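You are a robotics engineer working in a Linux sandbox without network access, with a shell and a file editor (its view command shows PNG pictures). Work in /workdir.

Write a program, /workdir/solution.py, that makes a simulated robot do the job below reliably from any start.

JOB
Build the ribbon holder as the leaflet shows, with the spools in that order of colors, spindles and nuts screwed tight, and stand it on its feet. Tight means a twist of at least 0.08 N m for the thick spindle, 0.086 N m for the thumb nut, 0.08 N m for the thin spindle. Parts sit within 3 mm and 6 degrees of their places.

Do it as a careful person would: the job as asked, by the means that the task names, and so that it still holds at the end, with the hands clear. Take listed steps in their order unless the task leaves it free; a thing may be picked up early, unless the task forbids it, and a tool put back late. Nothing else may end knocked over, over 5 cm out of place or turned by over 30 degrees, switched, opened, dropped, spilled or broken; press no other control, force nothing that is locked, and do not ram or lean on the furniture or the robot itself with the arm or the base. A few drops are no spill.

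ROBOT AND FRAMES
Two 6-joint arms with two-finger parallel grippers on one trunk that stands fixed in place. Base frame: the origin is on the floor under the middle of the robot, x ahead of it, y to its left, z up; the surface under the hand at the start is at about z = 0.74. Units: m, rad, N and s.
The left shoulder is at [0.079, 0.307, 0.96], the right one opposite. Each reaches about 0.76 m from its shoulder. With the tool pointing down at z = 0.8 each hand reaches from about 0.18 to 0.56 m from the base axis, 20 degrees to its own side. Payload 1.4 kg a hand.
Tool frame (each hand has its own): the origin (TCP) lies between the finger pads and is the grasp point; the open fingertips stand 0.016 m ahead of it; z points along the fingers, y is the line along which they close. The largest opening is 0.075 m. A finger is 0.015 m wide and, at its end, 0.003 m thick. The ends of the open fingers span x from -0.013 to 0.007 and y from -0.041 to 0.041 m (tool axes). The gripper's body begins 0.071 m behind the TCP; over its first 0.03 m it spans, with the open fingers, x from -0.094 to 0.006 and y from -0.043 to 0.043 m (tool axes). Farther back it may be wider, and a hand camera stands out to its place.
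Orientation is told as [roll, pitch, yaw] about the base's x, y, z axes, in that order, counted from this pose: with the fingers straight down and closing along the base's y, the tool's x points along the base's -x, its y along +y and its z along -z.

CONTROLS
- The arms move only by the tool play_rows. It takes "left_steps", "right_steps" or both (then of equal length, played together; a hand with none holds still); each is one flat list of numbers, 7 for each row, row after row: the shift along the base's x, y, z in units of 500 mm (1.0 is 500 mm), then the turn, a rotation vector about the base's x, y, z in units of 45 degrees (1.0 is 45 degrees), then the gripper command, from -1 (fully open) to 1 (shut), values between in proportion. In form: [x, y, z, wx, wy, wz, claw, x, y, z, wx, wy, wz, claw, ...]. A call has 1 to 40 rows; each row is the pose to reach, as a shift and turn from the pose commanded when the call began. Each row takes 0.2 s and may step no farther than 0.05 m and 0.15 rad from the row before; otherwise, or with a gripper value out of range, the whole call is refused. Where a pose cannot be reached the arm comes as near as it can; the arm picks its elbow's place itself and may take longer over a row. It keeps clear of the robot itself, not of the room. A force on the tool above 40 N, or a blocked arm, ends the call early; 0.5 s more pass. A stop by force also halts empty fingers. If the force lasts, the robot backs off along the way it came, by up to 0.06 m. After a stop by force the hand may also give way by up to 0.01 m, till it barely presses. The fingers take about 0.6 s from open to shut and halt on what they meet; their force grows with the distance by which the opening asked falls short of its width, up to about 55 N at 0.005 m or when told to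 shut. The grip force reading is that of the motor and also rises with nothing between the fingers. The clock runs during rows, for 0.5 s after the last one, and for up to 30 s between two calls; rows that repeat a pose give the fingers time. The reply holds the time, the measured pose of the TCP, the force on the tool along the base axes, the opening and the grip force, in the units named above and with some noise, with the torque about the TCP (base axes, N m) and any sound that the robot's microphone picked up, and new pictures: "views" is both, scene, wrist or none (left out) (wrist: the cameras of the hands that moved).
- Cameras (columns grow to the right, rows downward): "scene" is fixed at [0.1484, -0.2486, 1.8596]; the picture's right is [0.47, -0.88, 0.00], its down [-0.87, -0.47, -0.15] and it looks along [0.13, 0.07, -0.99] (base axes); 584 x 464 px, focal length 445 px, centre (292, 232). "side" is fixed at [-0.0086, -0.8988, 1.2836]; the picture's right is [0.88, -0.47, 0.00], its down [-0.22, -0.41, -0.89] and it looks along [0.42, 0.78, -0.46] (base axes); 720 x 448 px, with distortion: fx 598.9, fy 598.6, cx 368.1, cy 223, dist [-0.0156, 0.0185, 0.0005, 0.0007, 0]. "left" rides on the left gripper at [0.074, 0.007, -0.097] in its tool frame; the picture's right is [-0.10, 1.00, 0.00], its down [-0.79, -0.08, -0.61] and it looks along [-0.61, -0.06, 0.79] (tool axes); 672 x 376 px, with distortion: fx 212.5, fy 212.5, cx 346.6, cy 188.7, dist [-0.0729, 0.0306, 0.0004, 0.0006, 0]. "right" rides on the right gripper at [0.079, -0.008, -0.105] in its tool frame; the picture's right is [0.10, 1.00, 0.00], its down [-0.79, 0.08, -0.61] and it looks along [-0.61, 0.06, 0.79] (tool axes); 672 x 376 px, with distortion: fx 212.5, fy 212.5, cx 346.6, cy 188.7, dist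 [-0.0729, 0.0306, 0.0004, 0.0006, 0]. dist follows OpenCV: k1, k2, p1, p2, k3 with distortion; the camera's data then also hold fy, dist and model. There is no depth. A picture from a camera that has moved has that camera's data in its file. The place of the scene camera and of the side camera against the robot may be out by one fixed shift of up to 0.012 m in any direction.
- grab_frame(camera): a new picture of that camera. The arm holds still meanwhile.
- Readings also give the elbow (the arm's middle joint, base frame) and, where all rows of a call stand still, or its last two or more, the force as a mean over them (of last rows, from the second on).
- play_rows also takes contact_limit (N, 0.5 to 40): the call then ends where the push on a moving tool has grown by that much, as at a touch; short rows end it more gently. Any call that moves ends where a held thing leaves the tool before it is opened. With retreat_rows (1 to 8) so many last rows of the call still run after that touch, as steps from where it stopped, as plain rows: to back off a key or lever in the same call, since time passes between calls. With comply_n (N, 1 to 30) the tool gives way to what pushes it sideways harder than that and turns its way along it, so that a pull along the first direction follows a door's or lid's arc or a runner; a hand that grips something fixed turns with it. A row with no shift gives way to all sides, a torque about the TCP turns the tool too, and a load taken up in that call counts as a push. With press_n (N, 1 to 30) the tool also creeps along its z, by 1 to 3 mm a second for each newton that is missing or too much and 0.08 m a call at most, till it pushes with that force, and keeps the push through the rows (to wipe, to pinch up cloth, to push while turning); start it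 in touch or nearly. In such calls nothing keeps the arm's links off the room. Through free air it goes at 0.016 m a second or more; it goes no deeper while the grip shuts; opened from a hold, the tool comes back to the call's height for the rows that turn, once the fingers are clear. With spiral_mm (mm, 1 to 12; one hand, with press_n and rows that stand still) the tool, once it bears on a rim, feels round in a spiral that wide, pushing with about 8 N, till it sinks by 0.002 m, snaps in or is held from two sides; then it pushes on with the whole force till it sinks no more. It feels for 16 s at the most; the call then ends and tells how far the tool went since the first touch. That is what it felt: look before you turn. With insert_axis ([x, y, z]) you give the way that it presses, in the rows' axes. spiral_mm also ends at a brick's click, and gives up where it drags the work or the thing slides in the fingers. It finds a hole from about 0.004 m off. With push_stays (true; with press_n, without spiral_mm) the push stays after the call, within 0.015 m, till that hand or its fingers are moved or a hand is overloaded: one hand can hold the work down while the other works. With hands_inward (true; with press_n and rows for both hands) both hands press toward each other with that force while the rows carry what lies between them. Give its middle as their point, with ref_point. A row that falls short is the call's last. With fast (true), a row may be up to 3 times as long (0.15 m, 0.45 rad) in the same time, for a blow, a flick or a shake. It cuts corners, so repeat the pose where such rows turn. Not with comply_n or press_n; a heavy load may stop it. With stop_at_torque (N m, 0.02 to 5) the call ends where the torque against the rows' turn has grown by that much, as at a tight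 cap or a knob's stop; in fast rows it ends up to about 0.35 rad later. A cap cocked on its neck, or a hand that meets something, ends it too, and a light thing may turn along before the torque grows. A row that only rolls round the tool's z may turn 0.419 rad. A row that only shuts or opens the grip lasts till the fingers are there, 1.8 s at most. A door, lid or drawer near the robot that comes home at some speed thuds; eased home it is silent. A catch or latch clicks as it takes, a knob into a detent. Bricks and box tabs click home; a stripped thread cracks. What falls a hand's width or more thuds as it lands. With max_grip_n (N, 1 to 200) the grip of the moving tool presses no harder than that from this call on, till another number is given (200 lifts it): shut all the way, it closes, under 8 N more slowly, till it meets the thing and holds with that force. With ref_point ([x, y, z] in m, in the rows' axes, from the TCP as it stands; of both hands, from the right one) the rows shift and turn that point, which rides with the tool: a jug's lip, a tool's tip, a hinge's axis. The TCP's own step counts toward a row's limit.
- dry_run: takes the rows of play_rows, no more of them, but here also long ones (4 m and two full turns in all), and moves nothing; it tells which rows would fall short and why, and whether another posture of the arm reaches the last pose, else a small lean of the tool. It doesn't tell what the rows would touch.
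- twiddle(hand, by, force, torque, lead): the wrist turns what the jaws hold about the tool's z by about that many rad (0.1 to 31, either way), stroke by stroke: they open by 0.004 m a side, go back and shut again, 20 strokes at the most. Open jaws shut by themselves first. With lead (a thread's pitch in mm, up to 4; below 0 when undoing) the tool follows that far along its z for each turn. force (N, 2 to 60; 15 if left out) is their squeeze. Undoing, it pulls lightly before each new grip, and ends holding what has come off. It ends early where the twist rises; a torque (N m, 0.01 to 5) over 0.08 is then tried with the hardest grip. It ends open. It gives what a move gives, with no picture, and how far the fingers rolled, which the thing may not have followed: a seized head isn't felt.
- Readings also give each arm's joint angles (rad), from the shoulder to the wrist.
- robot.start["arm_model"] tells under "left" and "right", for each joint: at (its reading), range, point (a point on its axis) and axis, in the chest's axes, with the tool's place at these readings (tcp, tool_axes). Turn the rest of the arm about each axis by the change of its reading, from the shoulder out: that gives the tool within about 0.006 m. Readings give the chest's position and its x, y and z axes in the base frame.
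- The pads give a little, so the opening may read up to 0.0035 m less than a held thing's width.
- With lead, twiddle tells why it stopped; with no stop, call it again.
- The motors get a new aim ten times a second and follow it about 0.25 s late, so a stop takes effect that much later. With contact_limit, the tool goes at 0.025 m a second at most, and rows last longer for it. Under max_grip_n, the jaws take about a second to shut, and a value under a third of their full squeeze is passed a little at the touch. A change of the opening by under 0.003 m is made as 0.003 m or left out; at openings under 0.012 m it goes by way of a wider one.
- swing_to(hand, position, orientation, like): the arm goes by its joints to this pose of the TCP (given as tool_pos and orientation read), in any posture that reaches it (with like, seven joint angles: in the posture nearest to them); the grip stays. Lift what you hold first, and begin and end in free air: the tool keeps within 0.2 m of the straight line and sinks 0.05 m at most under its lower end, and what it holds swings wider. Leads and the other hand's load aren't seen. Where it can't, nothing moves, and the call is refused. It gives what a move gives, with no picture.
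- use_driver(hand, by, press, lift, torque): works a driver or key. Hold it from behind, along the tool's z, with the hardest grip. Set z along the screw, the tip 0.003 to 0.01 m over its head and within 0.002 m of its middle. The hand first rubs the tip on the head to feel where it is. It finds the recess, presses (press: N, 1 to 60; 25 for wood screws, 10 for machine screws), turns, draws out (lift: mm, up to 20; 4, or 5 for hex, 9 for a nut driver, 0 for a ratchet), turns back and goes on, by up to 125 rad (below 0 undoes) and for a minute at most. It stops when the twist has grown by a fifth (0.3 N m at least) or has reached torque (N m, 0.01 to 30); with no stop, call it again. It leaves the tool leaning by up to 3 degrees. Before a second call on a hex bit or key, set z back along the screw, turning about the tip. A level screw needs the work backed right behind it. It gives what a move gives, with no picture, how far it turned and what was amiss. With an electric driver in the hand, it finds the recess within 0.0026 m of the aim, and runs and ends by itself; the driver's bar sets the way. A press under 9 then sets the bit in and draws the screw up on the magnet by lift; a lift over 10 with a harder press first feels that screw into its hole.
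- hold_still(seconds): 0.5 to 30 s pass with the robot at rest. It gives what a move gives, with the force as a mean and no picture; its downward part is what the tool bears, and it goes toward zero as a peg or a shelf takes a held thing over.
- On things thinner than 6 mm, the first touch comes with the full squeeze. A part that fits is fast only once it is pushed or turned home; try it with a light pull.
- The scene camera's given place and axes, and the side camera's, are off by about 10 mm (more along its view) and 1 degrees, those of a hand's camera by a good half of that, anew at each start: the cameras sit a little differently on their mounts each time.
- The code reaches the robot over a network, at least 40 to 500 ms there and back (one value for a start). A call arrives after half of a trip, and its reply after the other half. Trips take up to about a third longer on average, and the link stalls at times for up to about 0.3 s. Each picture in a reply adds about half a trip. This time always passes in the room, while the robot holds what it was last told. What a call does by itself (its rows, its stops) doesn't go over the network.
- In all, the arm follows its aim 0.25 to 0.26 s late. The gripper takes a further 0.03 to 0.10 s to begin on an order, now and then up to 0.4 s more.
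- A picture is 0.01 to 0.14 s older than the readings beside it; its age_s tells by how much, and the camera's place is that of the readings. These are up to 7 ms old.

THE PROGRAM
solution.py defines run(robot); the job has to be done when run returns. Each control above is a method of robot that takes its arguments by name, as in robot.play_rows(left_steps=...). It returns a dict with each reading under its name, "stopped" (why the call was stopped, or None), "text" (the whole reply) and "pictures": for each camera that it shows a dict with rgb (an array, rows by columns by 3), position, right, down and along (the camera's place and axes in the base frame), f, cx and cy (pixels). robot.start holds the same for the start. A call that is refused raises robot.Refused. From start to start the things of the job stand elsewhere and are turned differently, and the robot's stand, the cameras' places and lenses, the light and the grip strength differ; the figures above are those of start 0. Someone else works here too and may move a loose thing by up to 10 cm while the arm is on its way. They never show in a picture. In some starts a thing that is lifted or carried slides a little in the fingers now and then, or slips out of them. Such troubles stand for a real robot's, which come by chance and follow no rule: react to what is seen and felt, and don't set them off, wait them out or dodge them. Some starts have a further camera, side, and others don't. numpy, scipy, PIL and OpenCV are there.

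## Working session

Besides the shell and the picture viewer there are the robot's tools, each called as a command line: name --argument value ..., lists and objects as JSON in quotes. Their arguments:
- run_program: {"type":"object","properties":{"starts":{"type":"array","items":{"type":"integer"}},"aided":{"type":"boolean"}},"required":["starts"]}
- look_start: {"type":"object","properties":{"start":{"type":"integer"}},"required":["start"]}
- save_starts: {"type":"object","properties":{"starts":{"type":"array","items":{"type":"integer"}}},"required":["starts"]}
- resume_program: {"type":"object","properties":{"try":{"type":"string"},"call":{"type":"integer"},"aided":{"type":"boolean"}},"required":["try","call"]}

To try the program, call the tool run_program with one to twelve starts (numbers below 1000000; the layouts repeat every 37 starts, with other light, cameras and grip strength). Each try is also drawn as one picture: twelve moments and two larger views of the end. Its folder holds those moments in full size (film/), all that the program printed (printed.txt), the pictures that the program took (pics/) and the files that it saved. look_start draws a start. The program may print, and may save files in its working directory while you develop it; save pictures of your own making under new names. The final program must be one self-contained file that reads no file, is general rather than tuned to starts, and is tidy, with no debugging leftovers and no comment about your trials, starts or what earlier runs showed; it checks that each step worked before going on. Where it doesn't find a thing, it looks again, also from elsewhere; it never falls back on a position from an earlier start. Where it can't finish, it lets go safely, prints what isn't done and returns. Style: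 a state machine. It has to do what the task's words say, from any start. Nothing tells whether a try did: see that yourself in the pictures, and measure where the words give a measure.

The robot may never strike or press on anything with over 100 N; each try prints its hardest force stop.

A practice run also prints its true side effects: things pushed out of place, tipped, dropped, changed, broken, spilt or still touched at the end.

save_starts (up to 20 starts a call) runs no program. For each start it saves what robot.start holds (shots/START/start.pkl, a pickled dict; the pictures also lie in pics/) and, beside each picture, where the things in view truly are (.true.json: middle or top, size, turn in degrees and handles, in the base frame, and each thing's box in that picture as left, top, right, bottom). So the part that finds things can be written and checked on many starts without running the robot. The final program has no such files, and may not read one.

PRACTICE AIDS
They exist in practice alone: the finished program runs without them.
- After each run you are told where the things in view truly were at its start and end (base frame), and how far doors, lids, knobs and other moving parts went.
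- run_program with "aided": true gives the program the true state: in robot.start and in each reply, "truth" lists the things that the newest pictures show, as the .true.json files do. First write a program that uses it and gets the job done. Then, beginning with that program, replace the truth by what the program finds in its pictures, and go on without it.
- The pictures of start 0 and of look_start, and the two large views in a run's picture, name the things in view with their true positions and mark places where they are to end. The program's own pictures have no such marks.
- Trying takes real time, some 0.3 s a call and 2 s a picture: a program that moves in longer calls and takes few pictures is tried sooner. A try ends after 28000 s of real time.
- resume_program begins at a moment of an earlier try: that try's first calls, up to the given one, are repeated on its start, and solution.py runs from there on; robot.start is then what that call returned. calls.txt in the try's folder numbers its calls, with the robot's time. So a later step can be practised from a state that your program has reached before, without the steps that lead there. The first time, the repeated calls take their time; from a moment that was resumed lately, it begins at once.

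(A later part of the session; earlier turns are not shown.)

```bash
cd /workdir; cat src/p9_job.py
```

```text
# ---------------------------------------------------------------------------
# The job
# ---------------------------------------------------------------------------

STACKS = {"thin": ("pink", "orange", "teal", "blue", "purple"), "thick": ("red", "yellow", "green")}
ORDER = ("thick", "thin", "rail", *STACKS["thin"], *STACKS["thick"], "plain panel", *NUTS)
# Where each part ends, in the frame of the threaded panel.
SEATS = {name: Pose((*HOLE[name], 0)) for name in HOLE}
SEATS.update({name: Pose((*HOLE[spindle], count * SPOOLS[name][1][4]))
              for spindle, names in STACKS.items() for count, name in enumerate(names, 1)})
SEATS["plain panel"] = Pose((0, 0, BODY + PANEL))
NUT_SPINDLE = dict(zip(NUTS, STACKS))
SEATS.update({name: Pose((*HOLE[NUT_SPINDLE[name]], BODY + PANEL + NUT_HEIGHT)) for name in NUTS})
# The length of thread that each screwed part has to go down.
THREADS = {"thick": 0.01, "thin": 0.01, **dict.fromkeys(NUTS, STUD - PANEL)}
# The state that puts each part on.
MOUNTING = {"rail": "push_in", "plain panel": "lay_on", **dict.fromkeys(SPOOLS, "slip_on"),
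            **dict.fromkeys(THREADS, "start_thread")}
# So many troubles are put up with at one step of the leaflet.
PATIENCE = 10
# The tool's pose on a panel that it grips by its rounded edge.
SIDE_GRIP = Pose((0.036, -0.003, -PANEL / 2), [(0, 0, -1), (-1, 0, 0), (0, 1, 0)])
# The plain panel is the same either way up.
FLIPS = (Pose(), Pose((0, 0, -PANEL), about(0, math.pi)))


class Job:
    """The state machine. Each state does a step, checks it and names the next."""

    def __init__(self, robot):
        self.link = Link(robot)
        self.left, self.right = self.arms = [Arm(self.link, hand) for hand in ("left", "right")]
        self.scene = Scene(self.arms)
        self.eyes = Eyes(self.scene)
        self.hands = Hands(self.scene, self.eyes)
        self.things = self.scene.things
        self.views, self.landmarks = [], None
        self.to_do = list(ORDER)
        self.tight, self.threading, self.stands = set(), False, False
        self.troubles = collections.Counter()
        self.state, self.failed = "survey", None

    @property
    def holder(self):
        return self.things[HOLDER]

    @property
    def part(self):
        return self.things[self.to_do[0]]

    @property
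    def seat(self):
        return self.holder.pose @ SEATS[self.part.name]

    @property
    def setbacks(self):
        """How many troubles there have been at the present step of the leaflet."""
        return self.troubles[len(self.to_do)]

    def take_views(self, arm, postures):
        for joints in postures:
            self.views.append(self.scene.view_from(arm, joints))
            mark_spools(self.views[-1])
        self.scene.park(arm)

    def take_stock(self):
        """Calibrates the arms and lists the things that the pictures so far show."""
        poses, _ = calibrate(self.arms, self.views)
        panel = make_panel(HOLDER)
        panel.pose = find_flat_panel(panel, self.views)
        if panel.pose is None:
            raise Trouble("the threaded panel is not to be seen")
        for view in self.views:
            mark_panel(view, panel, self.scene.standing(self.things.get(panel.name)))
        poses, _ = calibrate(self.arms, self.views)
        near = nearest_views(self.views, panel, panel.pose, 4)
        panel.pose, _ = pin_down(panel, near, panel.pose, 0.02, LYING)
        board = find_board(self.views)
        if board is None:
            raise Trouble("the board and its racks are not to be seen")
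        self.scene.board = make_board(board)
        things = [panel, make_panel("plain panel", board @ RACKED)]
        things += [make_rod(name, board @ Pose((RACK_X, y, RACK_TOP))) for name, y in RACK_Y.items()]
        things += [make_spool(name, SPOOLS[name][1], poses[name]) for name in SPOOLS if name in poses]
        self.things.clear()
        self.things.update({thing.name: thing for thing in things})
        for name, pose in zip(NUTS, find_nuts(self.views, self.scene)):
            self.things[name] = make_nut(name, pose)
        self.landmarks = np.array([pose.p for pose in poses.values()])

    def survey(self):
        """Looks over the table from high up with both arms; a repeat looks from elsewhere."""
        aside = self.setbacks % 3 * np.array([0.08, 0, 0, 0, 0, 0.25])
        for arm in self.arms:
            self.scene.park(arm)
            arm.shake([arm.aimed_joints])
        for arm in self.arms:
            self.take_views(arm, (LOOKOUTS + aside) * MIRROR[arm.hand])
        self.take_stock()
        return "look_closer"

    def look_closer(self):
        """Looks from near by in many postures, which pins the calibration down, until all parts are found."""
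        for arm in self.arms:
            used = [view.joints for view in self.views if view.arm is arm][len(LOOKOUTS):]
            self.take_views(arm, varied_postures(self.scene, arm, self.landmarks, 9, used))
        self.take_stock()
        missing = [name for name in ORDER if name not in self.things]
        if missing:
            self.landmarks = self.scene.board.pose(grid(0.15, *BOARD_HALF))
            raise Trouble("not to be seen: " + ", ".join(missing))
        return "place_holder"

    def unfit_from_above(self, pose):
        """How badly a pose of the holder suits work on its spindles with the hand upright."""
        radii = np.linalg.norm((pose(HOLES) - ROOT["right"])[:, :2], axis=1)
        racked = [thing.pose.p[:2] for thing in self.scene.standing() if thing.name in RACK_Y]
        if (span(pose(SEATS[self.part.name].p) - ROOT["right"]) > 0.448
                or (racked and cdist(pose(HOLES)[:, :2], racked).min() < 0.07)):
            return math.inf
        return 6 * max(0.0, radii.max() - 0.38, 0.28 - radii.min())

    def unfit_from_side(self, pose):
        """How badly a pose of the holder suits work with the hand level."""
        tool = pose @ SEATS["plain panel"] @ SIDE_GRIP
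        if joint_room(inverse("right", tool)) < 0:
            return math.inf
        room = min(joint_room(self.right.solve(tool.backed(back))) for back in (0, 0.04))
        handle = min(map(span, pose(HOLES) - ROOT["right"]))
        beyond = 2 * max(0.0, handle - 0.5) + 8 * max(0.0, handle - 0.535)
        if self.to_do:
            beyond += 1.5 * max(0.0, span(pose.p - ROOT["left"]) - 0.52)
        return 3 * max(0.0, 0.15 - room) + beyond if room > 0.04 else math.inf

    def place_holder(self):
        """Brings the holder to where the right arm can do the next step on it."""
        if self.to_do and self.part.name != "plain panel":
            turns = (0.0, -0.3, 0.3, -0.6, 0.6) if self.holder.handles else (0.0,)
            self.hands.arrange(self.unfit_from_above, turns)
            return "take_part" if self.holder.handles else "gather"
        turns = wrap(np.radians(np.arange(-130, -29, 8)) - self.holder.pose.yaw)
        self.hands.arrange(self.unfit_from_side, (0.0, *turns))
        return "take_panel" if self.to_do else "stand_up"

    def gather(self):
        """Brings in the loose parts that are awkward to get at, while the holder is still low."""
        for thing in self.scene.standing():
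            if thing.name in LOOSE and not any(grasp_for(self.scene, arm, thing, FORWARD_LEAN[:4]) for arm in self.arms):
                self.hands.relocate(thing)
        return "take_part"

    def take_part(self):
        name = self.part.name
        self.hands.fetch(self.part, SMALL_LEAN if name in SPOOLS else (0.0,))
        return MOUNTING[name]

    def start_thread(self):
        """Sets a spindle or nut on its thread and turns it once; a nut then can't fall off."""
        arm, name, thread = self.right, self.part.name, THREADS[self.part.name]
        home = self.hands.line_up(
            SEATS[name], lambda seat: orbit(arm, seat, arm.held, -ROLL, ROLL, 1.0)[0], thread + 0.014)
        up = self.holder.pose.axis
        touch = self.hands.feel_rim(home.shifted(thread * up), 0.008)
        if name == "thick":
            # Its thread begins right at the tip, so there is no drop to be felt.
            spot = self.hands.set_on(touch, 0.007)
        else:
            spot = self.hands.feel_in(touch, 0.007, 0.002)
        found, self.threading = self.seat.shifted(spot), True
        self.hands.stroke(found.shifted(thread * up), 0.016)
        if name not in NUTS:
            return "try_thread"
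        self.hands.ease(found, views="wrist")
        if self.eyes.locate(self.holder, arm.look()) and span((arm.pose @ arm.held).p - self.seat.p) > 0.007:
            self.threading = False
            raise Trouble(f"the {name} is beside its stud")
        return "tighten"

    def reach_thread(self):
        """Takes hold again of a spindle or nut that stands on its thread, and turns it once."""
        arm, part, held = self.right, self.part, in_fingers(self.part.tips)
        self.scene.make_way(arm)
        arm.set_opening(part.width + 2 * FINGER_ROOM)
        pose = orbit(arm, part.pose, held, -ROLL, ROLL, 1.0)[0]
        self.scene.travel(arm, pose.backed(0.055))
        self.hands.take(arm, part, pose, held, 0.055)
        self.threading = True
        self.hands.stroke(part.pose, 0.016, stop_at_torque=0.09)
        return "try_thread"

    def try_thread(self):
        """Pulls lightly at the part: if its thread has taken, the holder comes along."""
        arm, name, start = self.right, self.part.name, self.right.pose
        sunk, self.threading = np.linalg.norm((start @ arm.held).p - self.seat.p) < 0.009, False
        self.hands.hoist(arm, 0.007)
        view = arm.look()
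        lift = self.eyes.lift_of_holder(self.holder, SEATS[name], view)
        if lift is None:
            taken = sunk and not self.eyes.locate(self.holder, view)
        else:
            taken = lift > (arm.pose.p[2] - start.p[2]) / 2
        if not taken:
            raise Trouble(f"the thread of the {name} didn't take")
        arm.slide(start.shifted(-0.002 * UP), 0.01, fading=3, free=False, views="wrist")
        drift = (arm.pose @ arm.held).p - self.seat.p
        self.holder.pose = self.holder.pose.shifted(drift * (1, 1, 0))
        self.eyes.locate(self.holder, arm.look())
        return "tighten"

    def tighten(self):
        """Screws the part down until the twist stops a fresh stroke at once.

        Pressed on the board as it is, the holder only turns along at a far
        greater twist than is asked for, so that too shows the part tight.
        """
        arm, part, seat = self.right, self.part, self.seat
        arm.load, arm.held, part.pose = None, in_fingers(part.tips), seat
        stopped = self.threading = False
        for _ in range(32):
            home, yaw = stopped, self.holder.pose.yaw
            self.hands.regrip(part, seat)
            stopped = self.hands.stroke(seat, PRESS, stop_at_torque=0.15 if home else 0.09)
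            self.hands.ease(seat, views="wrist")
            self.eyes.locate(self.holder, arm.look())
            if span(self.seat.p - seat.p) > 0.003:
                part.pose = seat = self.seat
            turned_along = wrap(yaw - self.holder.pose.yaw) > 0.35
            if turned_along or (home and stopped and arm.joints[5] < 0.6 - ROLL):
                self.tight.add(part.name)
                arm.set_opening(part.width + 2 * FINGER_ROOM)
                self.hands.withdraw(arm)
                return "check_part"
        raise Trouble(f"the {part.name} doesn't get tight")

    def stance_over(self, seat, rise):
        arm = self.right
        stance = best_stance(
            self.scene, arm, seat, [arm.held], min(WIDEST, arm.load.width + 0.012),
            lambda pose: [pose.shifted(part * rise * UP) for part in (0, 0.5, 1)], [arm.load])
        if stance is None:
            raise Trouble(f"the hand has no room to put the {arm.load.name} in")
        return stance.pose

    def push_in(self):
        """Puts the rail's dowel into its hole."""
        arm, dowel = self.right, ROD_FOOT["rail"][1]
        home = self.hands.line_up(SEATS["rail"], lambda seat: self.stance_over(seat, 0.05), dowel + 0.014)
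        up = self.holder.pose.axis
        self.hands.feel_in(self.hands.feel_rim(home.shifted(dowel * up), 0.011), 0.01, 0.004)
        arm.slide(home.shifted(-0.02 * up), fading=3, free=False)
        arm.relax()
        arm.let_go(0.006)
        self.hands.withdraw(arm, 0.05, up)
        return "check_part"

    def slip_on(self):
        """Slips a spool over its spindle, down to its place or as far as the hand can follow."""
        arm, spool = self.right, self.part
        x, y, level = SEATS[spool.name].p
        lowest = max(level + 0.001, BODY + STUD - 0.074 - spool.tips)
        rise = BODY + STUD + spool.height + 0.016 - lowest
        goal = self.hands.line_up(Pose((x, y, lowest)), lambda seat: self.stance_over(seat, rise), rise)
        up = self.holder.pose.axis
        self.hands.feel_in(goal.shifted((BODY + spool.height - lowest) * up), 0.012, 0.005)
        arm.slide(goal, 0.007, fading=4, free=False)
        if (arm.pose.p - goal.p) @ up > 0.008:
            raise Trouble(f"the {spool.name} spool stuck on its spindle")
        arm.let_go(0.006)
        spool.pose = self.seat
        self.hands.withdraw(arm, BODY + STUD - lowest - spool.tips + 0.01, up)
        return "check_part"

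    def take_panel(self):
        """Takes the plain panel out of its rack, by its rounded edge."""
        arm, panel = self.right, self.part
        self.eyes.find(panel)
        self.scene.make_way(arm)
        grasp = max((panel.pose @ flip @ SIDE_GRIP for flip in FLIPS), key=lambda pose: joint_room(
            np.array([arm.solve(pose), arm.solve(pose.backed(0.04))])))
        arm.set_opening(PANEL + 2 * FINGER_ROOM)
        self.scene.travel(arm, grasp.backed(0.04))
        self.hands.take(arm, panel, grasp, SIDE_GRIP.inverse(), 0.04)
        self.hands.withdraw(arm, 0.035)
        return "lay_on"

    def lay_on(self):
        """Lowers the plain panel over the studs, guided by the left hand's camera."""
        arm = self.right
        over = arm.solve(self.seat.shifted((STUD + 0.025) * UP) @ arm.held.inverse())
        self.scene.travel(arm, max((over + (swing, 0, 0, 0, 0, 0) for swing in (-0.38, 0.38)),
                                   key=lambda joints: min(0.03, self.scene.clearance(arm, joints))))
        view, studs = self.eyes.sight_studs(self.left, self.holder, 2 * self.setbacks)
        up = studs.axis
        self.scene.travel(arm, studs.shifted((PANEL + 0.025) * up) @ arm.held.inverse())
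        for height in (0.018, 0.009):
            arm.slide(studs.shifted((PANEL + height) * up) @ arm.held.inverse(), 0.01)
            arm.held = arm.pose.inverse() @ self.eyes.watch(arm, self.left.look())
        goal = self.hands.find_studs(studs, view.camera.p)
        arm.slide(goal.shifted(-(STUD + 0.015) * up) @ arm.held.inverse(), 0.004, fading=5, free=False)
        if (self.eyes.watch(arm, self.left.look()).p - self.seat.p) @ up > 0.006:
            raise Trouble("the plain panel doesn't go down")
        arm.relax()
        arm.let_go(0.005)
        self.hands.withdraw(arm, 0.04)
        return "check_part"

    def stand_up(self):
        """Takes the holder by its upper panel and stands it on the panels' straight edges."""
        arm, holder = self.right, self.holder
        grip = SEATS["plain panel"] @ SIDE_GRIP
        self.scene.make_way(arm)
        holder.width = PANEL
        arm.set_opening(PANEL + 2 * FINGER_ROOM)
        view = self.scene.view_from(arm, (holder.pose @ grip).backed(0.04))
        if not self.eyes.refine(holder, view) and self.failed != "stand_up":
            raise Trouble("the holder is not to be seen from the side")
        self.hands.take(arm, holder, holder.pose @ grip, grip.inverse(), 0.04)
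        pose = plan_standing(self.scene, arm)
        self.hands.hoist(arm, 0.015)
        arm.lose_aim()
        self.scene.travel(arm, pose.shifted(0.025 * UP))
        arm.slide(pose.shifted(-0.012 * UP), 0.004, fading=5, free=False)
        arm.let_go(FINGER_ROOM)
        holder.pose = pose @ arm.held
        self.hands.withdraw(arm)
        return "inspect"

    def check_part(self):
        """Sees that the part sits at its place, and counts it to the holder."""
        part, seat = self.part, SEATS[self.part.name]
        gap = self.eyes.height_over(part, self.holder, seat)
        if gap is None:
            self.complain(f"the {part.name} is not at its place")
            return "place_holder"
        if gap > 0.007 or part.name in THREADS.keys() - self.tight:
            self.complain(f"the {part.name} is not home")
            self.tight.discard(part.name)
            part.pose = self.seat.shifted(gap * UP)
            return "reach_thread" if part.name in THREADS else "place_holder"
        mount(self.holder, self.things.pop(self.to_do.pop(0)), seat)
        return "place_holder"

    def inspect(self):
        """Sees that the holder stands on its feet."""
        holder, pose = self.holder, self.holder.pose
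        attitudes = [Pose(pose.p, about(2, bearing(pose.R[:, 1]) - math.pi / 2) @ axes)
                     for axes in (ON_FEET.R, np.eye(3))]
        for arm, goal in self.eyes.outlooks(holder):
            view = self.eyes.look_from(arm, goal)
            for holder.pose, state in zip(attitudes, ("finish", "place_holder")):
                if self.eyes.locate(holder, view):
                    return state
            holder.pose = pose
        raise Trouble("the holder is not to be seen standing")

    def finish(self):
        self.stands = True
        for arm in self.arms:
            self.scene.park(arm)
        return "done"

    def recover(self):
        """Brings the arms to rest after a trouble, and picks the step to go on with."""
        for arm in self.arms:
            self.hands.come_to_rest(arm)
        mounting = self.failed in ("start_thread", "reach_thread", "try_thread", "tighten",
                                   "push_in", "slip_on", "lay_on", "check_part")
        if mounting and self.right.load:
            if self.threading:
                return "try_thread"
            self.scene.park(self.left)
            self.hands.lift_clear()
            afresh = self.hands.holds_askew() or self.setbacks % 3 == 0
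            if not (afresh and self.part.name in LOOSE):
                return MOUNTING[self.part.name]
            self.hands.put_aside(self.right)
            return "place_holder"
        self.threading = False
        for arm in self.arms:
            self.hands.free(arm)
        if self.failed in ("survey", "look_closer", "inspect", "finish"):
            return self.failed
        return "check_part" if mounting else "inspect" if self.failed == "stand_up" else "place_holder"

    def give_up(self):
        """Lets go safely and tells what isn't done."""
        for arm in self.arms:
            for skill in (self.hands.come_to_rest, self.hands.free, self.scene.park):
                try:
                    skill(arm)
                except Trouble as trouble:
                    print(f"While clearing the {arm.hand} hand: {trouble}.")
        if self.to_do:
            print("Not mounted:", ", ".join(self.to_do) + ".")
        if not self.stands:
            print("The holder has not been stood on its feet.")
        return "done"

    def complain(self, trouble):
        print(f"{self.state}: {trouble}.")
        self.troubles[len(self.to_do)] += 1

    def step(self):
        """Runs one state. Trouble leads to recovery, too much of it at one step to giving up."""
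        if self.setbacks > PATIENCE:
            self.state = "give_up"
        try:
            self.state = getattr(self, self.state)()
        except Trouble as trouble:
            self.complain(trouble)
            if self.state != "recover":
                self.failed, self.state = self.state, "recover"


def mount(holder, part, seat):
    """Adds a part to the holder's shape, and notes by what the holder can now be carried."""
    x, y, top = seat.p
    if part.name in HOLE:
        holder.solids += rod_solids(part.name, (x, y))
    elif part.name == "plain panel":
        holder.solids.append(Plate(panel_outline(), BODY, top))
        holder.marks = np.vstack([holder.marks, part.marks + (0, 0, top, 0, 0, 0, 0)])
    elif part.name in NUTS:
        holder.solids.append(nut_head(top, (x, y)))
    else:
        holder.plain_solids.append(Cylinder(part.width / 2 - 0.001, top - part.height, top - 0.002, (x, y)))
    if part.name in STACKS:
        holder.handles[part.name] = BODY, 0.006
    elif part.name == "plain panel":
        holder.handles = dict.fromkeys(STACKS, (top, 0.006))
    elif part.name in NUTS:
        holder.handles[NUT_SPINDLE[part.name]] = top + part.tips - 0.003, part.width


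def run(robot):
    job = Job(robot)
    while job.state != "done":
        job.step()
```

```bash
cd /workdir; cat src/p8c_hands.py
```

```text
# ---------------------------------------------------------------------------
# Handling things
# ---------------------------------------------------------------------------

LIGHT_GRIP, FIRM_GRIP = 25, 55
ROLL, PRESS = 1.9, 0.032


def likeliest_spot(misses, capture=0.001):
    """Where best to try for a hole next, counted from where it was seen, after misses at some spots."""
    spots = grid(0.0005, 0.005, 0.005)
    near = np.exp(-0.5 * (cdist(spots, np.reshape(misses, (-1, 3))) / capture) ** 2)
    chances = np.exp(-0.5 * (spots ** 2).sum(1) / 0.0016 ** 2) * (1 - 0.8 * near).prod(1)
    return spots[chances.argmax()]


class Hands:
    """The skills of which the steps of the job are made.

    `drift` is how far beside its aim the right hand's load has lately come down.
    """

    def __init__(self, scene, eyes):
        self.scene, self.eyes = scene, eyes
        self.left, self.right = scene.arms
        self.spots_tried = collections.defaultdict(list)
        self.drift = np.zeros(3)

    @property
    def holder(self):
        return self.scene.things[HOLDER]

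    def withdraw(self, arm, distance=0.045, direction=None):
        """Draws a hand straight back, or along a direction, as far as it can reach."""
        pose = arm.pose
        direction = -pose.axis if direction is None else direction
        rows = [arm.solve(pose.shifted(part * direction))
                for part in np.linspace(0, distance, 2 + int(distance / 0.012))[1:]]
        arm.shake([row for row in rows if joint_room(row) > -0.05] or rows[:1], fading=3)

    def pick(self, arm, thing, leans):
        """Takes up a round thing, after a last look at it from just above."""
        self.scene.make_way(arm)
        seen = False
        for _ in range(5):
            grasp = grasp_for(self.scene, arm, thing, leans, steady=seen)
            if grasp is None:
                raise Trouble(f"the {arm.hand} hand can't get at the {thing.name}")
            above = grasp.pose.backed(0.055)
            if seen and span(above.p - arm.pose.p) < 0.015 and angle_between(
                    above.R[:, 1], arm.pose.R[:, 1]) < 0.3:
                break
            arm.set_opening(thing.width + 2 * FINGER_ROOM)
            seen = self.eyes.locate(thing, self.scene.view_from(arm, above))
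            if not seen:
                self.eyes.find(thing)
                self.scene.make_way(arm)
        else:
            raise Trouble(f"the {thing.name} is not where it seemed to be")
        self.take(arm, thing, grasp.pose, grasp.held, 0.055)
        self.withdraw(arm, 0.03)

    def take(self, arm, thing, pose, held, distance):
        """Goes in along the fingers, from some distance, and grips a thing."""
        arm.shake(arm.line(pose.backed(distance), 0.01)[:-1]
                  + [arm.solve(pose.backed(part)) for part in np.linspace(distance, 0, 8)])
        if np.linalg.norm(arm.pose.p - pose.p) > 0.0025:
            arm.slide(pose)
        arm.grip(thing, LIGHT_GRIP if thing.name in SPOOLS else FIRM_GRIP)
        arm.take_up(thing, held.shifted(arm.pose.inverse()(pose.p) * (1, 0, 1)))

    def hoist(self, arm, height):
        """Lifts an arm's load by a small height; returns how much higher it had to aim."""
        start = arm.pose
        for rise in height + np.array([0.003, 0.009, 0.015]):
            arm.slide(start.shifted(rise * UP), fading=3, free=False)
            if arm.pose.p[2] - start.p[2] > height:
                break
        return rise

    def put_aside(self, arm, holder_goal=None):
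        """Sets an arm's load down at a free place on the board, as nearly level as may be."""
        thing, held = arm.load, arm.held
        opening = min(WIDEST, thing.width + 2 * FINGER_ROOM)
        places = free_places(self.scene, arm, holder_goal)
        for tilt in np.sign(held.axis[0]) * np.array([0.0, 0.3, *NUT_TILTS[1:3] * (thing.name in NUTS)]):
            for place in places[:150]:
                level = resting(self.scene, thing, place.p, about(1, -tilt)).p[2]
                stance = best_stance(self.scene, arm, Pose((*place.p[:2], level + 0.001)),
                                     [held.turned(about(1, tilt))], opening, but=[thing])
                if stance:
                    self.scene.travel(arm, stance.pose.backed(0.02).shifted(0.015 * UP))
                    arm.slide(stance.pose, 0.007, fading=6, free=False)
                    arm.let_go(FINGER_ROOM)
                    axes = thing.pose.R if abs(tilt) > 0.5 else np.eye(3)
                    thing.pose = resting(self.scene, thing, middle_of(thing), axes)
                    self.withdraw(arm)
                    return
        raise Trouble(f"there is no free place for the {thing.name}")

    def put_back(self, arm):
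        """Returns an arm's load to where it was taken from."""
        pose = arm.origin @ arm.held.inverse()
        self.scene.travel(arm, pose.shifted(0.025 * UP))
        arm.slide(pose, 0.004, fading=6, free=False)
        arm.let_go(FINGER_ROOM)
        self.withdraw(arm)

    def lift_clear(self):
        """Lifts the right hand's load off the holder."""
        arm, height = self.right, 0.03
        if arm.load.name in SPOOLS:
            height = BOARD + PANEL + BODY + STUD + 0.016 + arm.load.height - (arm.pose @ arm.held).p[2]
        self.withdraw(arm, max(0.01, height), UP)

    def come_to_rest(self, arm):
        """Stops an arm pressing, and notes where its load may lie if it is gone."""
        if arm.load and not arm.holds(arm.load):
            thing, arm.load = arm.load, None
            pose = arm.pose @ arm.held
            if thing is self.holder:
                thing.pose = settled(pose)
            elif thing.name in LOOSE:
                thing.pose = resting(self.scene, thing, pose.p, np.eye(3))
            else:
                thing.pose = arm.origin
        if np.linalg.norm(arm.aim.p - read_pose(arm.link.reply, arm.hand).p) > 0.01:
            arm.relax()

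    def free(self, arm):
        """Leaves a hand empty and clear of things, whatever it was doing."""
        if arm.load:
            self.put_back(arm)
        elif self.scene.clearance(arm, arm.joints) < 0.02:
            if arm.claw > 0.99 and arm.opening > 0.002:
                arm.set_opening(arm.opening + 2 * FINGER_ROOM)
            self.withdraw(arm)

    def relocate(self, thing, holder_goal=None):
        """Moves a loose part to where it is out of the way and handy for the right arm."""
        grasps = {arm: grasp_for(self.scene, arm, thing, ANY_LEAN) for arm in self.scene.arms}
        if not any(grasps.values()):
            self.rake(thing)
            return
        arm = min(filter(grasps.get, grasps), key=lambda arm: grasps[arm].cost + 0.3 * (arm is self.left))
        self.pick(arm, thing, ANY_LEAN)
        self.put_aside(arm, holder_goal)

    def rake(self, thing):
        """Draws a loose part that is out of reach nearer, with shut fingers laid on it."""
        self.eyes.find(thing)
        arm = min(self.scene.arms, key=lambda arm: span(thing.pose.p - ROOT[arm.hand]))
        away = thing.pose.p - ROOT[arm.hand]
        helds = [in_fingers(-0.003, lean).turned(about(2, roll), PAD)
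                 for lean in (0.75, 0.9, 1.05) for roll in (-math.pi / 2, math.pi / 2)]
        others = self.scene.standing(thing)
        goals = [thing.pose.shifted(-max(0.03, span(away) - 0.59) / math.cos(aside) * heading(bearing(away) + aside))
                 for aside in (0, 0.3, -0.3, 0.6, -0.6)]
        goals.sort(key=lambda goal: -min([thing.width] + [
            gap_to(other, np.linspace(thing.pose.p, goal.p, 5) - 0.01 * UP) for other in others]))
        for goal in goals:
            stance = self.slide_stance(arm, thing, goal, helds, (0, 0, 0), 0.0)
            if stance:
                self.drag(arm, thing, goal, stance, 0.0)
                return
        raise Trouble(f"neither hand can get at the {thing.name}")

    def fetch(self, thing, leans):
        """Takes a round part into the right hand, by way of nearer places if need be."""
        for _ in range(4):
            if thing.name in LOOSE and not grasp_for(self.scene, self.right, thing, leans):
                self.relocate(thing)
        self.pick(self.right, thing, leans)

    def arrange(self, unfitness, yaws=(0.0,)):
        """Brings the holder to a place on the board that suits the next step."""
        seen = False
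        for _ in range(12):
            goal, in_way = plan_slide(self.scene, self.holder, unfitness, yaws)
            if goal is None:
                return
            if not seen:
                self.eyes.find(self.holder)
                seen = True
            elif in_way:
                for thing in in_way:
                    self.relocate(thing, goal)
                seen = False
            else:
                self.shift_holder(goal)
                self.eyes.find(self.holder)
        raise Trouble("the holder won't go to its place")

    def slide_stance(self, arm, thing, goal, helds, spot, opening):
        """The best stance at a spot of a thing that stays in reach all the way to a goal."""
        moves = [pose @ thing.pose.inverse() for pose in track(thing.pose, goal, 0.04)]

        def way(pose):
            return [move @ pose for move in moves] + [
                end.shifted(0.03 * UP) for end in (pose, moves[-1] @ pose)]

        return best_stance(self.scene, arm, thing.pose @ Pose(spot), helds, opening, way, [thing])

    def drag(self, arm, thing, goal, stance, opening):
        """Slides a thing along with the fingertips pressed on it."""
        shift = (goal.p - thing.pose.p) * (1, 1, 0)
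        self.scene.make_way(arm)
        arm.set_opening(opening)
        self.scene.travel(arm, stance.pose.shifted(0.03 * UP))
        arm.slide(stance.pose.shifted(0.008 * UP), 0.008, fading=5)
        pressing = stance.pose.shifted(-0.021 * UP)
        stopped = arm.play(arm.line(pressing, 0.003))
        aimed = moved = np.zeros(3)
        for _ in range(4):
            if stopped or span(shift - moved) < 0.006 or span(aimed - moved) > 0.06:
                break
            leg = np.linspace(aimed, aimed + shift - moved, 2 + int(span(shift - moved) / 0.01))
            stopped = arm.sweep([pressing.shifted(step) for step in leg])
            aimed, moved = leg[-1], (arm.pose.p - stance.pose.p) * (1, 1, 0)
        thing.pose = thing.pose.shifted(moved)
        arm.relax()
        self.withdraw(arm, 0.04, UP)
        if stopped:
            raise Trouble(f"the {thing.name} didn't slide: {stopped}")

    def shift_holder(self, goal):
        """Moves the holder to a goal, or as far toward it as a hand can take it in one go."""
        holder, leans = self.holder, FORWARD_LEAN[:4] if self.holder.handles else FORWARD_LEAN
        helds = [in_fingers(0.003, lean) for lean in leans]
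        spots = {(*HOLE[name], level): width for name, (level, width) in holder.handles.items()}
        for arm, part in itertools.product((self.right, self.left), (1.0, 0.7, 0.45)):
            stop = holder.pose.toward(goal, part)
            choices = [(self.slide_stance(arm, holder, stop, helds, spot, width + 0.024), width)
                       for spot, width in (spots or {(-0.003, 0, 0): 0.026}).items()]
            if any(stance for stance, _ in choices):
                stance, holder.width = min((choice for choice in choices if choice[0]),
                                           key=lambda choice: choice[0].cost)
                (self.lead if spots else self.drag)(arm, holder, stop, stance, holder.width + 0.024)
                return
        raise Trouble("the holder is out of reach")

    def lead(self, arm, holder, goal, stance, opening):
        """Carries the holder, just clear of the board, by a spindle's stud or nut."""
        here = holder.pose
        self.scene.make_way(arm)
        arm.set_opening(opening)
        self.scene.travel(arm, stance.pose.backed(0.035))
        self.take(arm, holder, stance.pose, stance.pose.inverse() @ here, 0.035)
        rise = self.hoist(arm, 0.005)
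        poses = [pose.shifted(rise * UP) @ arm.held.inverse() for pose in track(here, goal)]
        stopped = arm.sweep(poses)
        if stopped:
            raise Trouble(f"the holder didn't come along: {stopped}")
        arm.slide(poses[-1].shifted(-(rise + 0.002) * UP), fading=6, free=False)
        arm.let_go(0.012)
        holder.pose = settled(holder.pose)
        self.withdraw(arm, 0.035)

    def holds_askew(self):
        """Whether the right hand has a nut too far off its own axis to turn it."""
        return self.right.load.name in NUTS and angle_between(self.right.held.axis, -UP) > 0.15

    def line_up(self, seat, plan, rise):
        """Brings the right hand's load to some height over its seat on the holder.

        `plan` picks a tool pose for the seat's pose. Returns that pose, as
        corrected by a look at the load and the holder. The look is taken from
        a little to the side, where the two don't overlap in the picture.
        """
        arm, name = self.right, self.right.load.name
        for _ in range(3):
            before = self.holder.pose
            pose = plan(before @ seat)
            placed = before.inverse() @ pose @ arm.held
            aside = 0.038 * unit(pose.R[:, 0] * (1, 1, 0))
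            if name in HOLE:
                aside = (HOLE[name][0] + 0.068) * before.R[:, 0]
            view = self.scene.view_from(arm, pose.shifted(rise * UP - aside))
            self.eyes.gauge(arm, view)
            if self.holds_askew():
                raise Trouble(f"the {name} sits askew in the fingers")
            if not self.eyes.locate(self.holder, view):
                self.eyes.find(self.holder)
                self.scene.make_way(arm)
                continue
            goal = self.holder.pose @ placed @ arm.held.inverse()
            if span(goal.p - pose.p) < 0.015 and np.linalg.norm(turn_vector(goal.R @ pose.R.T)) < 0.1:
                arm.settle(goal.shifted(rise * self.holder.pose.axis))
                return goal
        raise Trouble(f"the {name} can't be lined up with its place")

    def sink(self, touch, depth):
        """Lowers the load to some depth past a pose; returns how far past it the hand has got."""
        arm, up = self.right, self.holder.pose.axis
        hover = touch.shifted(0.006 * up)
        if (arm.pose.p - hover.p) @ up < -0.002:
            arm.shake(arm.line(arm.pose.shifted(0.005 * up), 0.005) + [arm.solve(hover)], fading=6)
        else:
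            arm.slide(hover, fading=6)
        if (arm.pose.p - hover.p) @ up > 0.007:
            raise Trouble(f"the {arm.load.name} met something above its place")
        arm.slide(touch.shifted(-depth * up), 0.003, fading=6, free=False)
        return float((touch.p - arm.pose.p) @ up)

    def peck(self, touch, spot, depth, least=math.inf):
        """Sets the load down at a spot, counted from a pose; returns how far it sank and where.

        Only what sinks less than `least` has come down unguided, and shows the drift.
        """
        arm = self.right
        sunk, tip = self.sink(touch.shifted(spot - self.drift), depth), arm.held(arm.load.bottom)
        landed = (arm.pose(tip) - touch(tip)) * (1, 1, 0)
        if sunk < least:
            self.drift = (self.drift + 0.5 * (landed - spot)).clip(-0.004, 0.004)
        return sunk, landed

    def feel_rim(self, touch, depth):
        """Corrects the pose at which the load bears on a rim, by setting it down beside the hole.

        What a picture has wrong in height, it has wrong along its line of sight.
        """
        arm = self.right
        sunk, _ = self.peck(touch, 0.005 * touch.R[:, 1] * (1, 1, 0), depth)
        sight = touch.R @ (arm.held(arm.load.bottom) - arm.mount.p)
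        return touch.shifted(-sunk * sight / (sight @ self.holder.pose.axis))

    def feel_in(self, touch, depth, least):
        """Lowers the load at spot after spot, until it sinks past a rim; returns that spot."""
        tried = self.spots_tried[self.right.load.name]
        for _ in range(10):
            sunk, landed = self.peck(touch, likeliest_spot(tried), depth, least)
            if sunk > least:
                return landed
            tried.append(landed)
        del tried[:-3]
        raise Trouble(f"the {self.right.load.name} didn't go into its place")

    def set_on(self, touch, depth):
        """Sets the load down on a hole that can't be felt, where it is likeliest; returns that spot."""
        tried = self.spots_tried[self.right.load.name]
        spot = likeliest_spot(tried, 0.0018)
        for _ in range(5):
            if span(self.peck(touch, spot, depth)[1] - spot) < 0.0012:
                break
        tried.append(spot)
        return spot

    def find_studs(self, studs, eye):
        """Sets the plain panel on the studs' tips again and again, until they go into its holes.

        `studs` is the frame of the tips as seen from `eye`, where the left
        hand's camera stays. Returns the pose to which the panel was last sent.
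        """
        arm, tried = self.right, self.spots_tried["plain panel"]
        goal, spot = studs @ Pose((0, 0, PANEL)), np.zeros(3)
        for attempt in range(6):
            touch = goal @ arm.held.inverse()
            if self.sink(touch, 0.011) > 0.001:
                arm.slide(touch.shifted(-0.021 * UP), fading=6, free=False)
            holes = self.eyes.watch(arm, self.left.look())(HOLES - PANEL * UP)
            sights = studs(HOLES) - eye
            if (holes - studs(HOLES))[:, 2].max() < -0.005:
                return goal
            tips = eye + sights * ((holes - eye)[:, 2] / sights[:, 2])[:, None]
            landed = (holes - tips).mean(0)
            twist = wrap(bearing(holes[1] - holes[0]) - bearing(tips[1] - tips[0]))
            if abs(twist) < 0.015:
                tried.append(landed)
            gain, last, spot = 0.6 if attempt else 0.9, spot, likeliest_spot(tried)
            goal = goal.turned(about(2, -gain * twist)).shifted(spot - last + gain * (last - landed))
        del tried[:-3]
        raise Trouble("the plain panel didn't go over the studs")

    def stroke(self, seat, press, **options):
        """Turns what the right hand grips clockwise, as far as the wrist goes.

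        The hand presses by aiming some way below the seat. Tells whether the
        turn was stopped.
        """
        arm = self.right
        poses = orbit(arm, seat.shifted(-press * seat.axis), arm.held, arm.joints[5], ROLL, 0.13)
        return bool(arm.sweep(poses, **options))

    def ease(self, seat, **options):
        """Takes the press off the part that the right hand grips."""
        arm = self.right
        pose = orbit(arm, seat, arm.held, arm.joints[5], ROLL, 1.0)[0]
        arm.slide(pose, 0.015, fading=2, free=False, **options)

    def regrip(self, part, seat):
        """Takes the right hand back round a part, for the next stroke."""
        arm = self.right
        arm.set_opening(part.width + 2 * FINGER_ROOM)
        if arm.sweep(orbit(arm, seat, arm.held, arm.joints[5], -ROLL, 0.3), fast=True):
            raise Trouble("the hand met something as it turned back")
        arm.grip(part, FIRM_GRIP)
```

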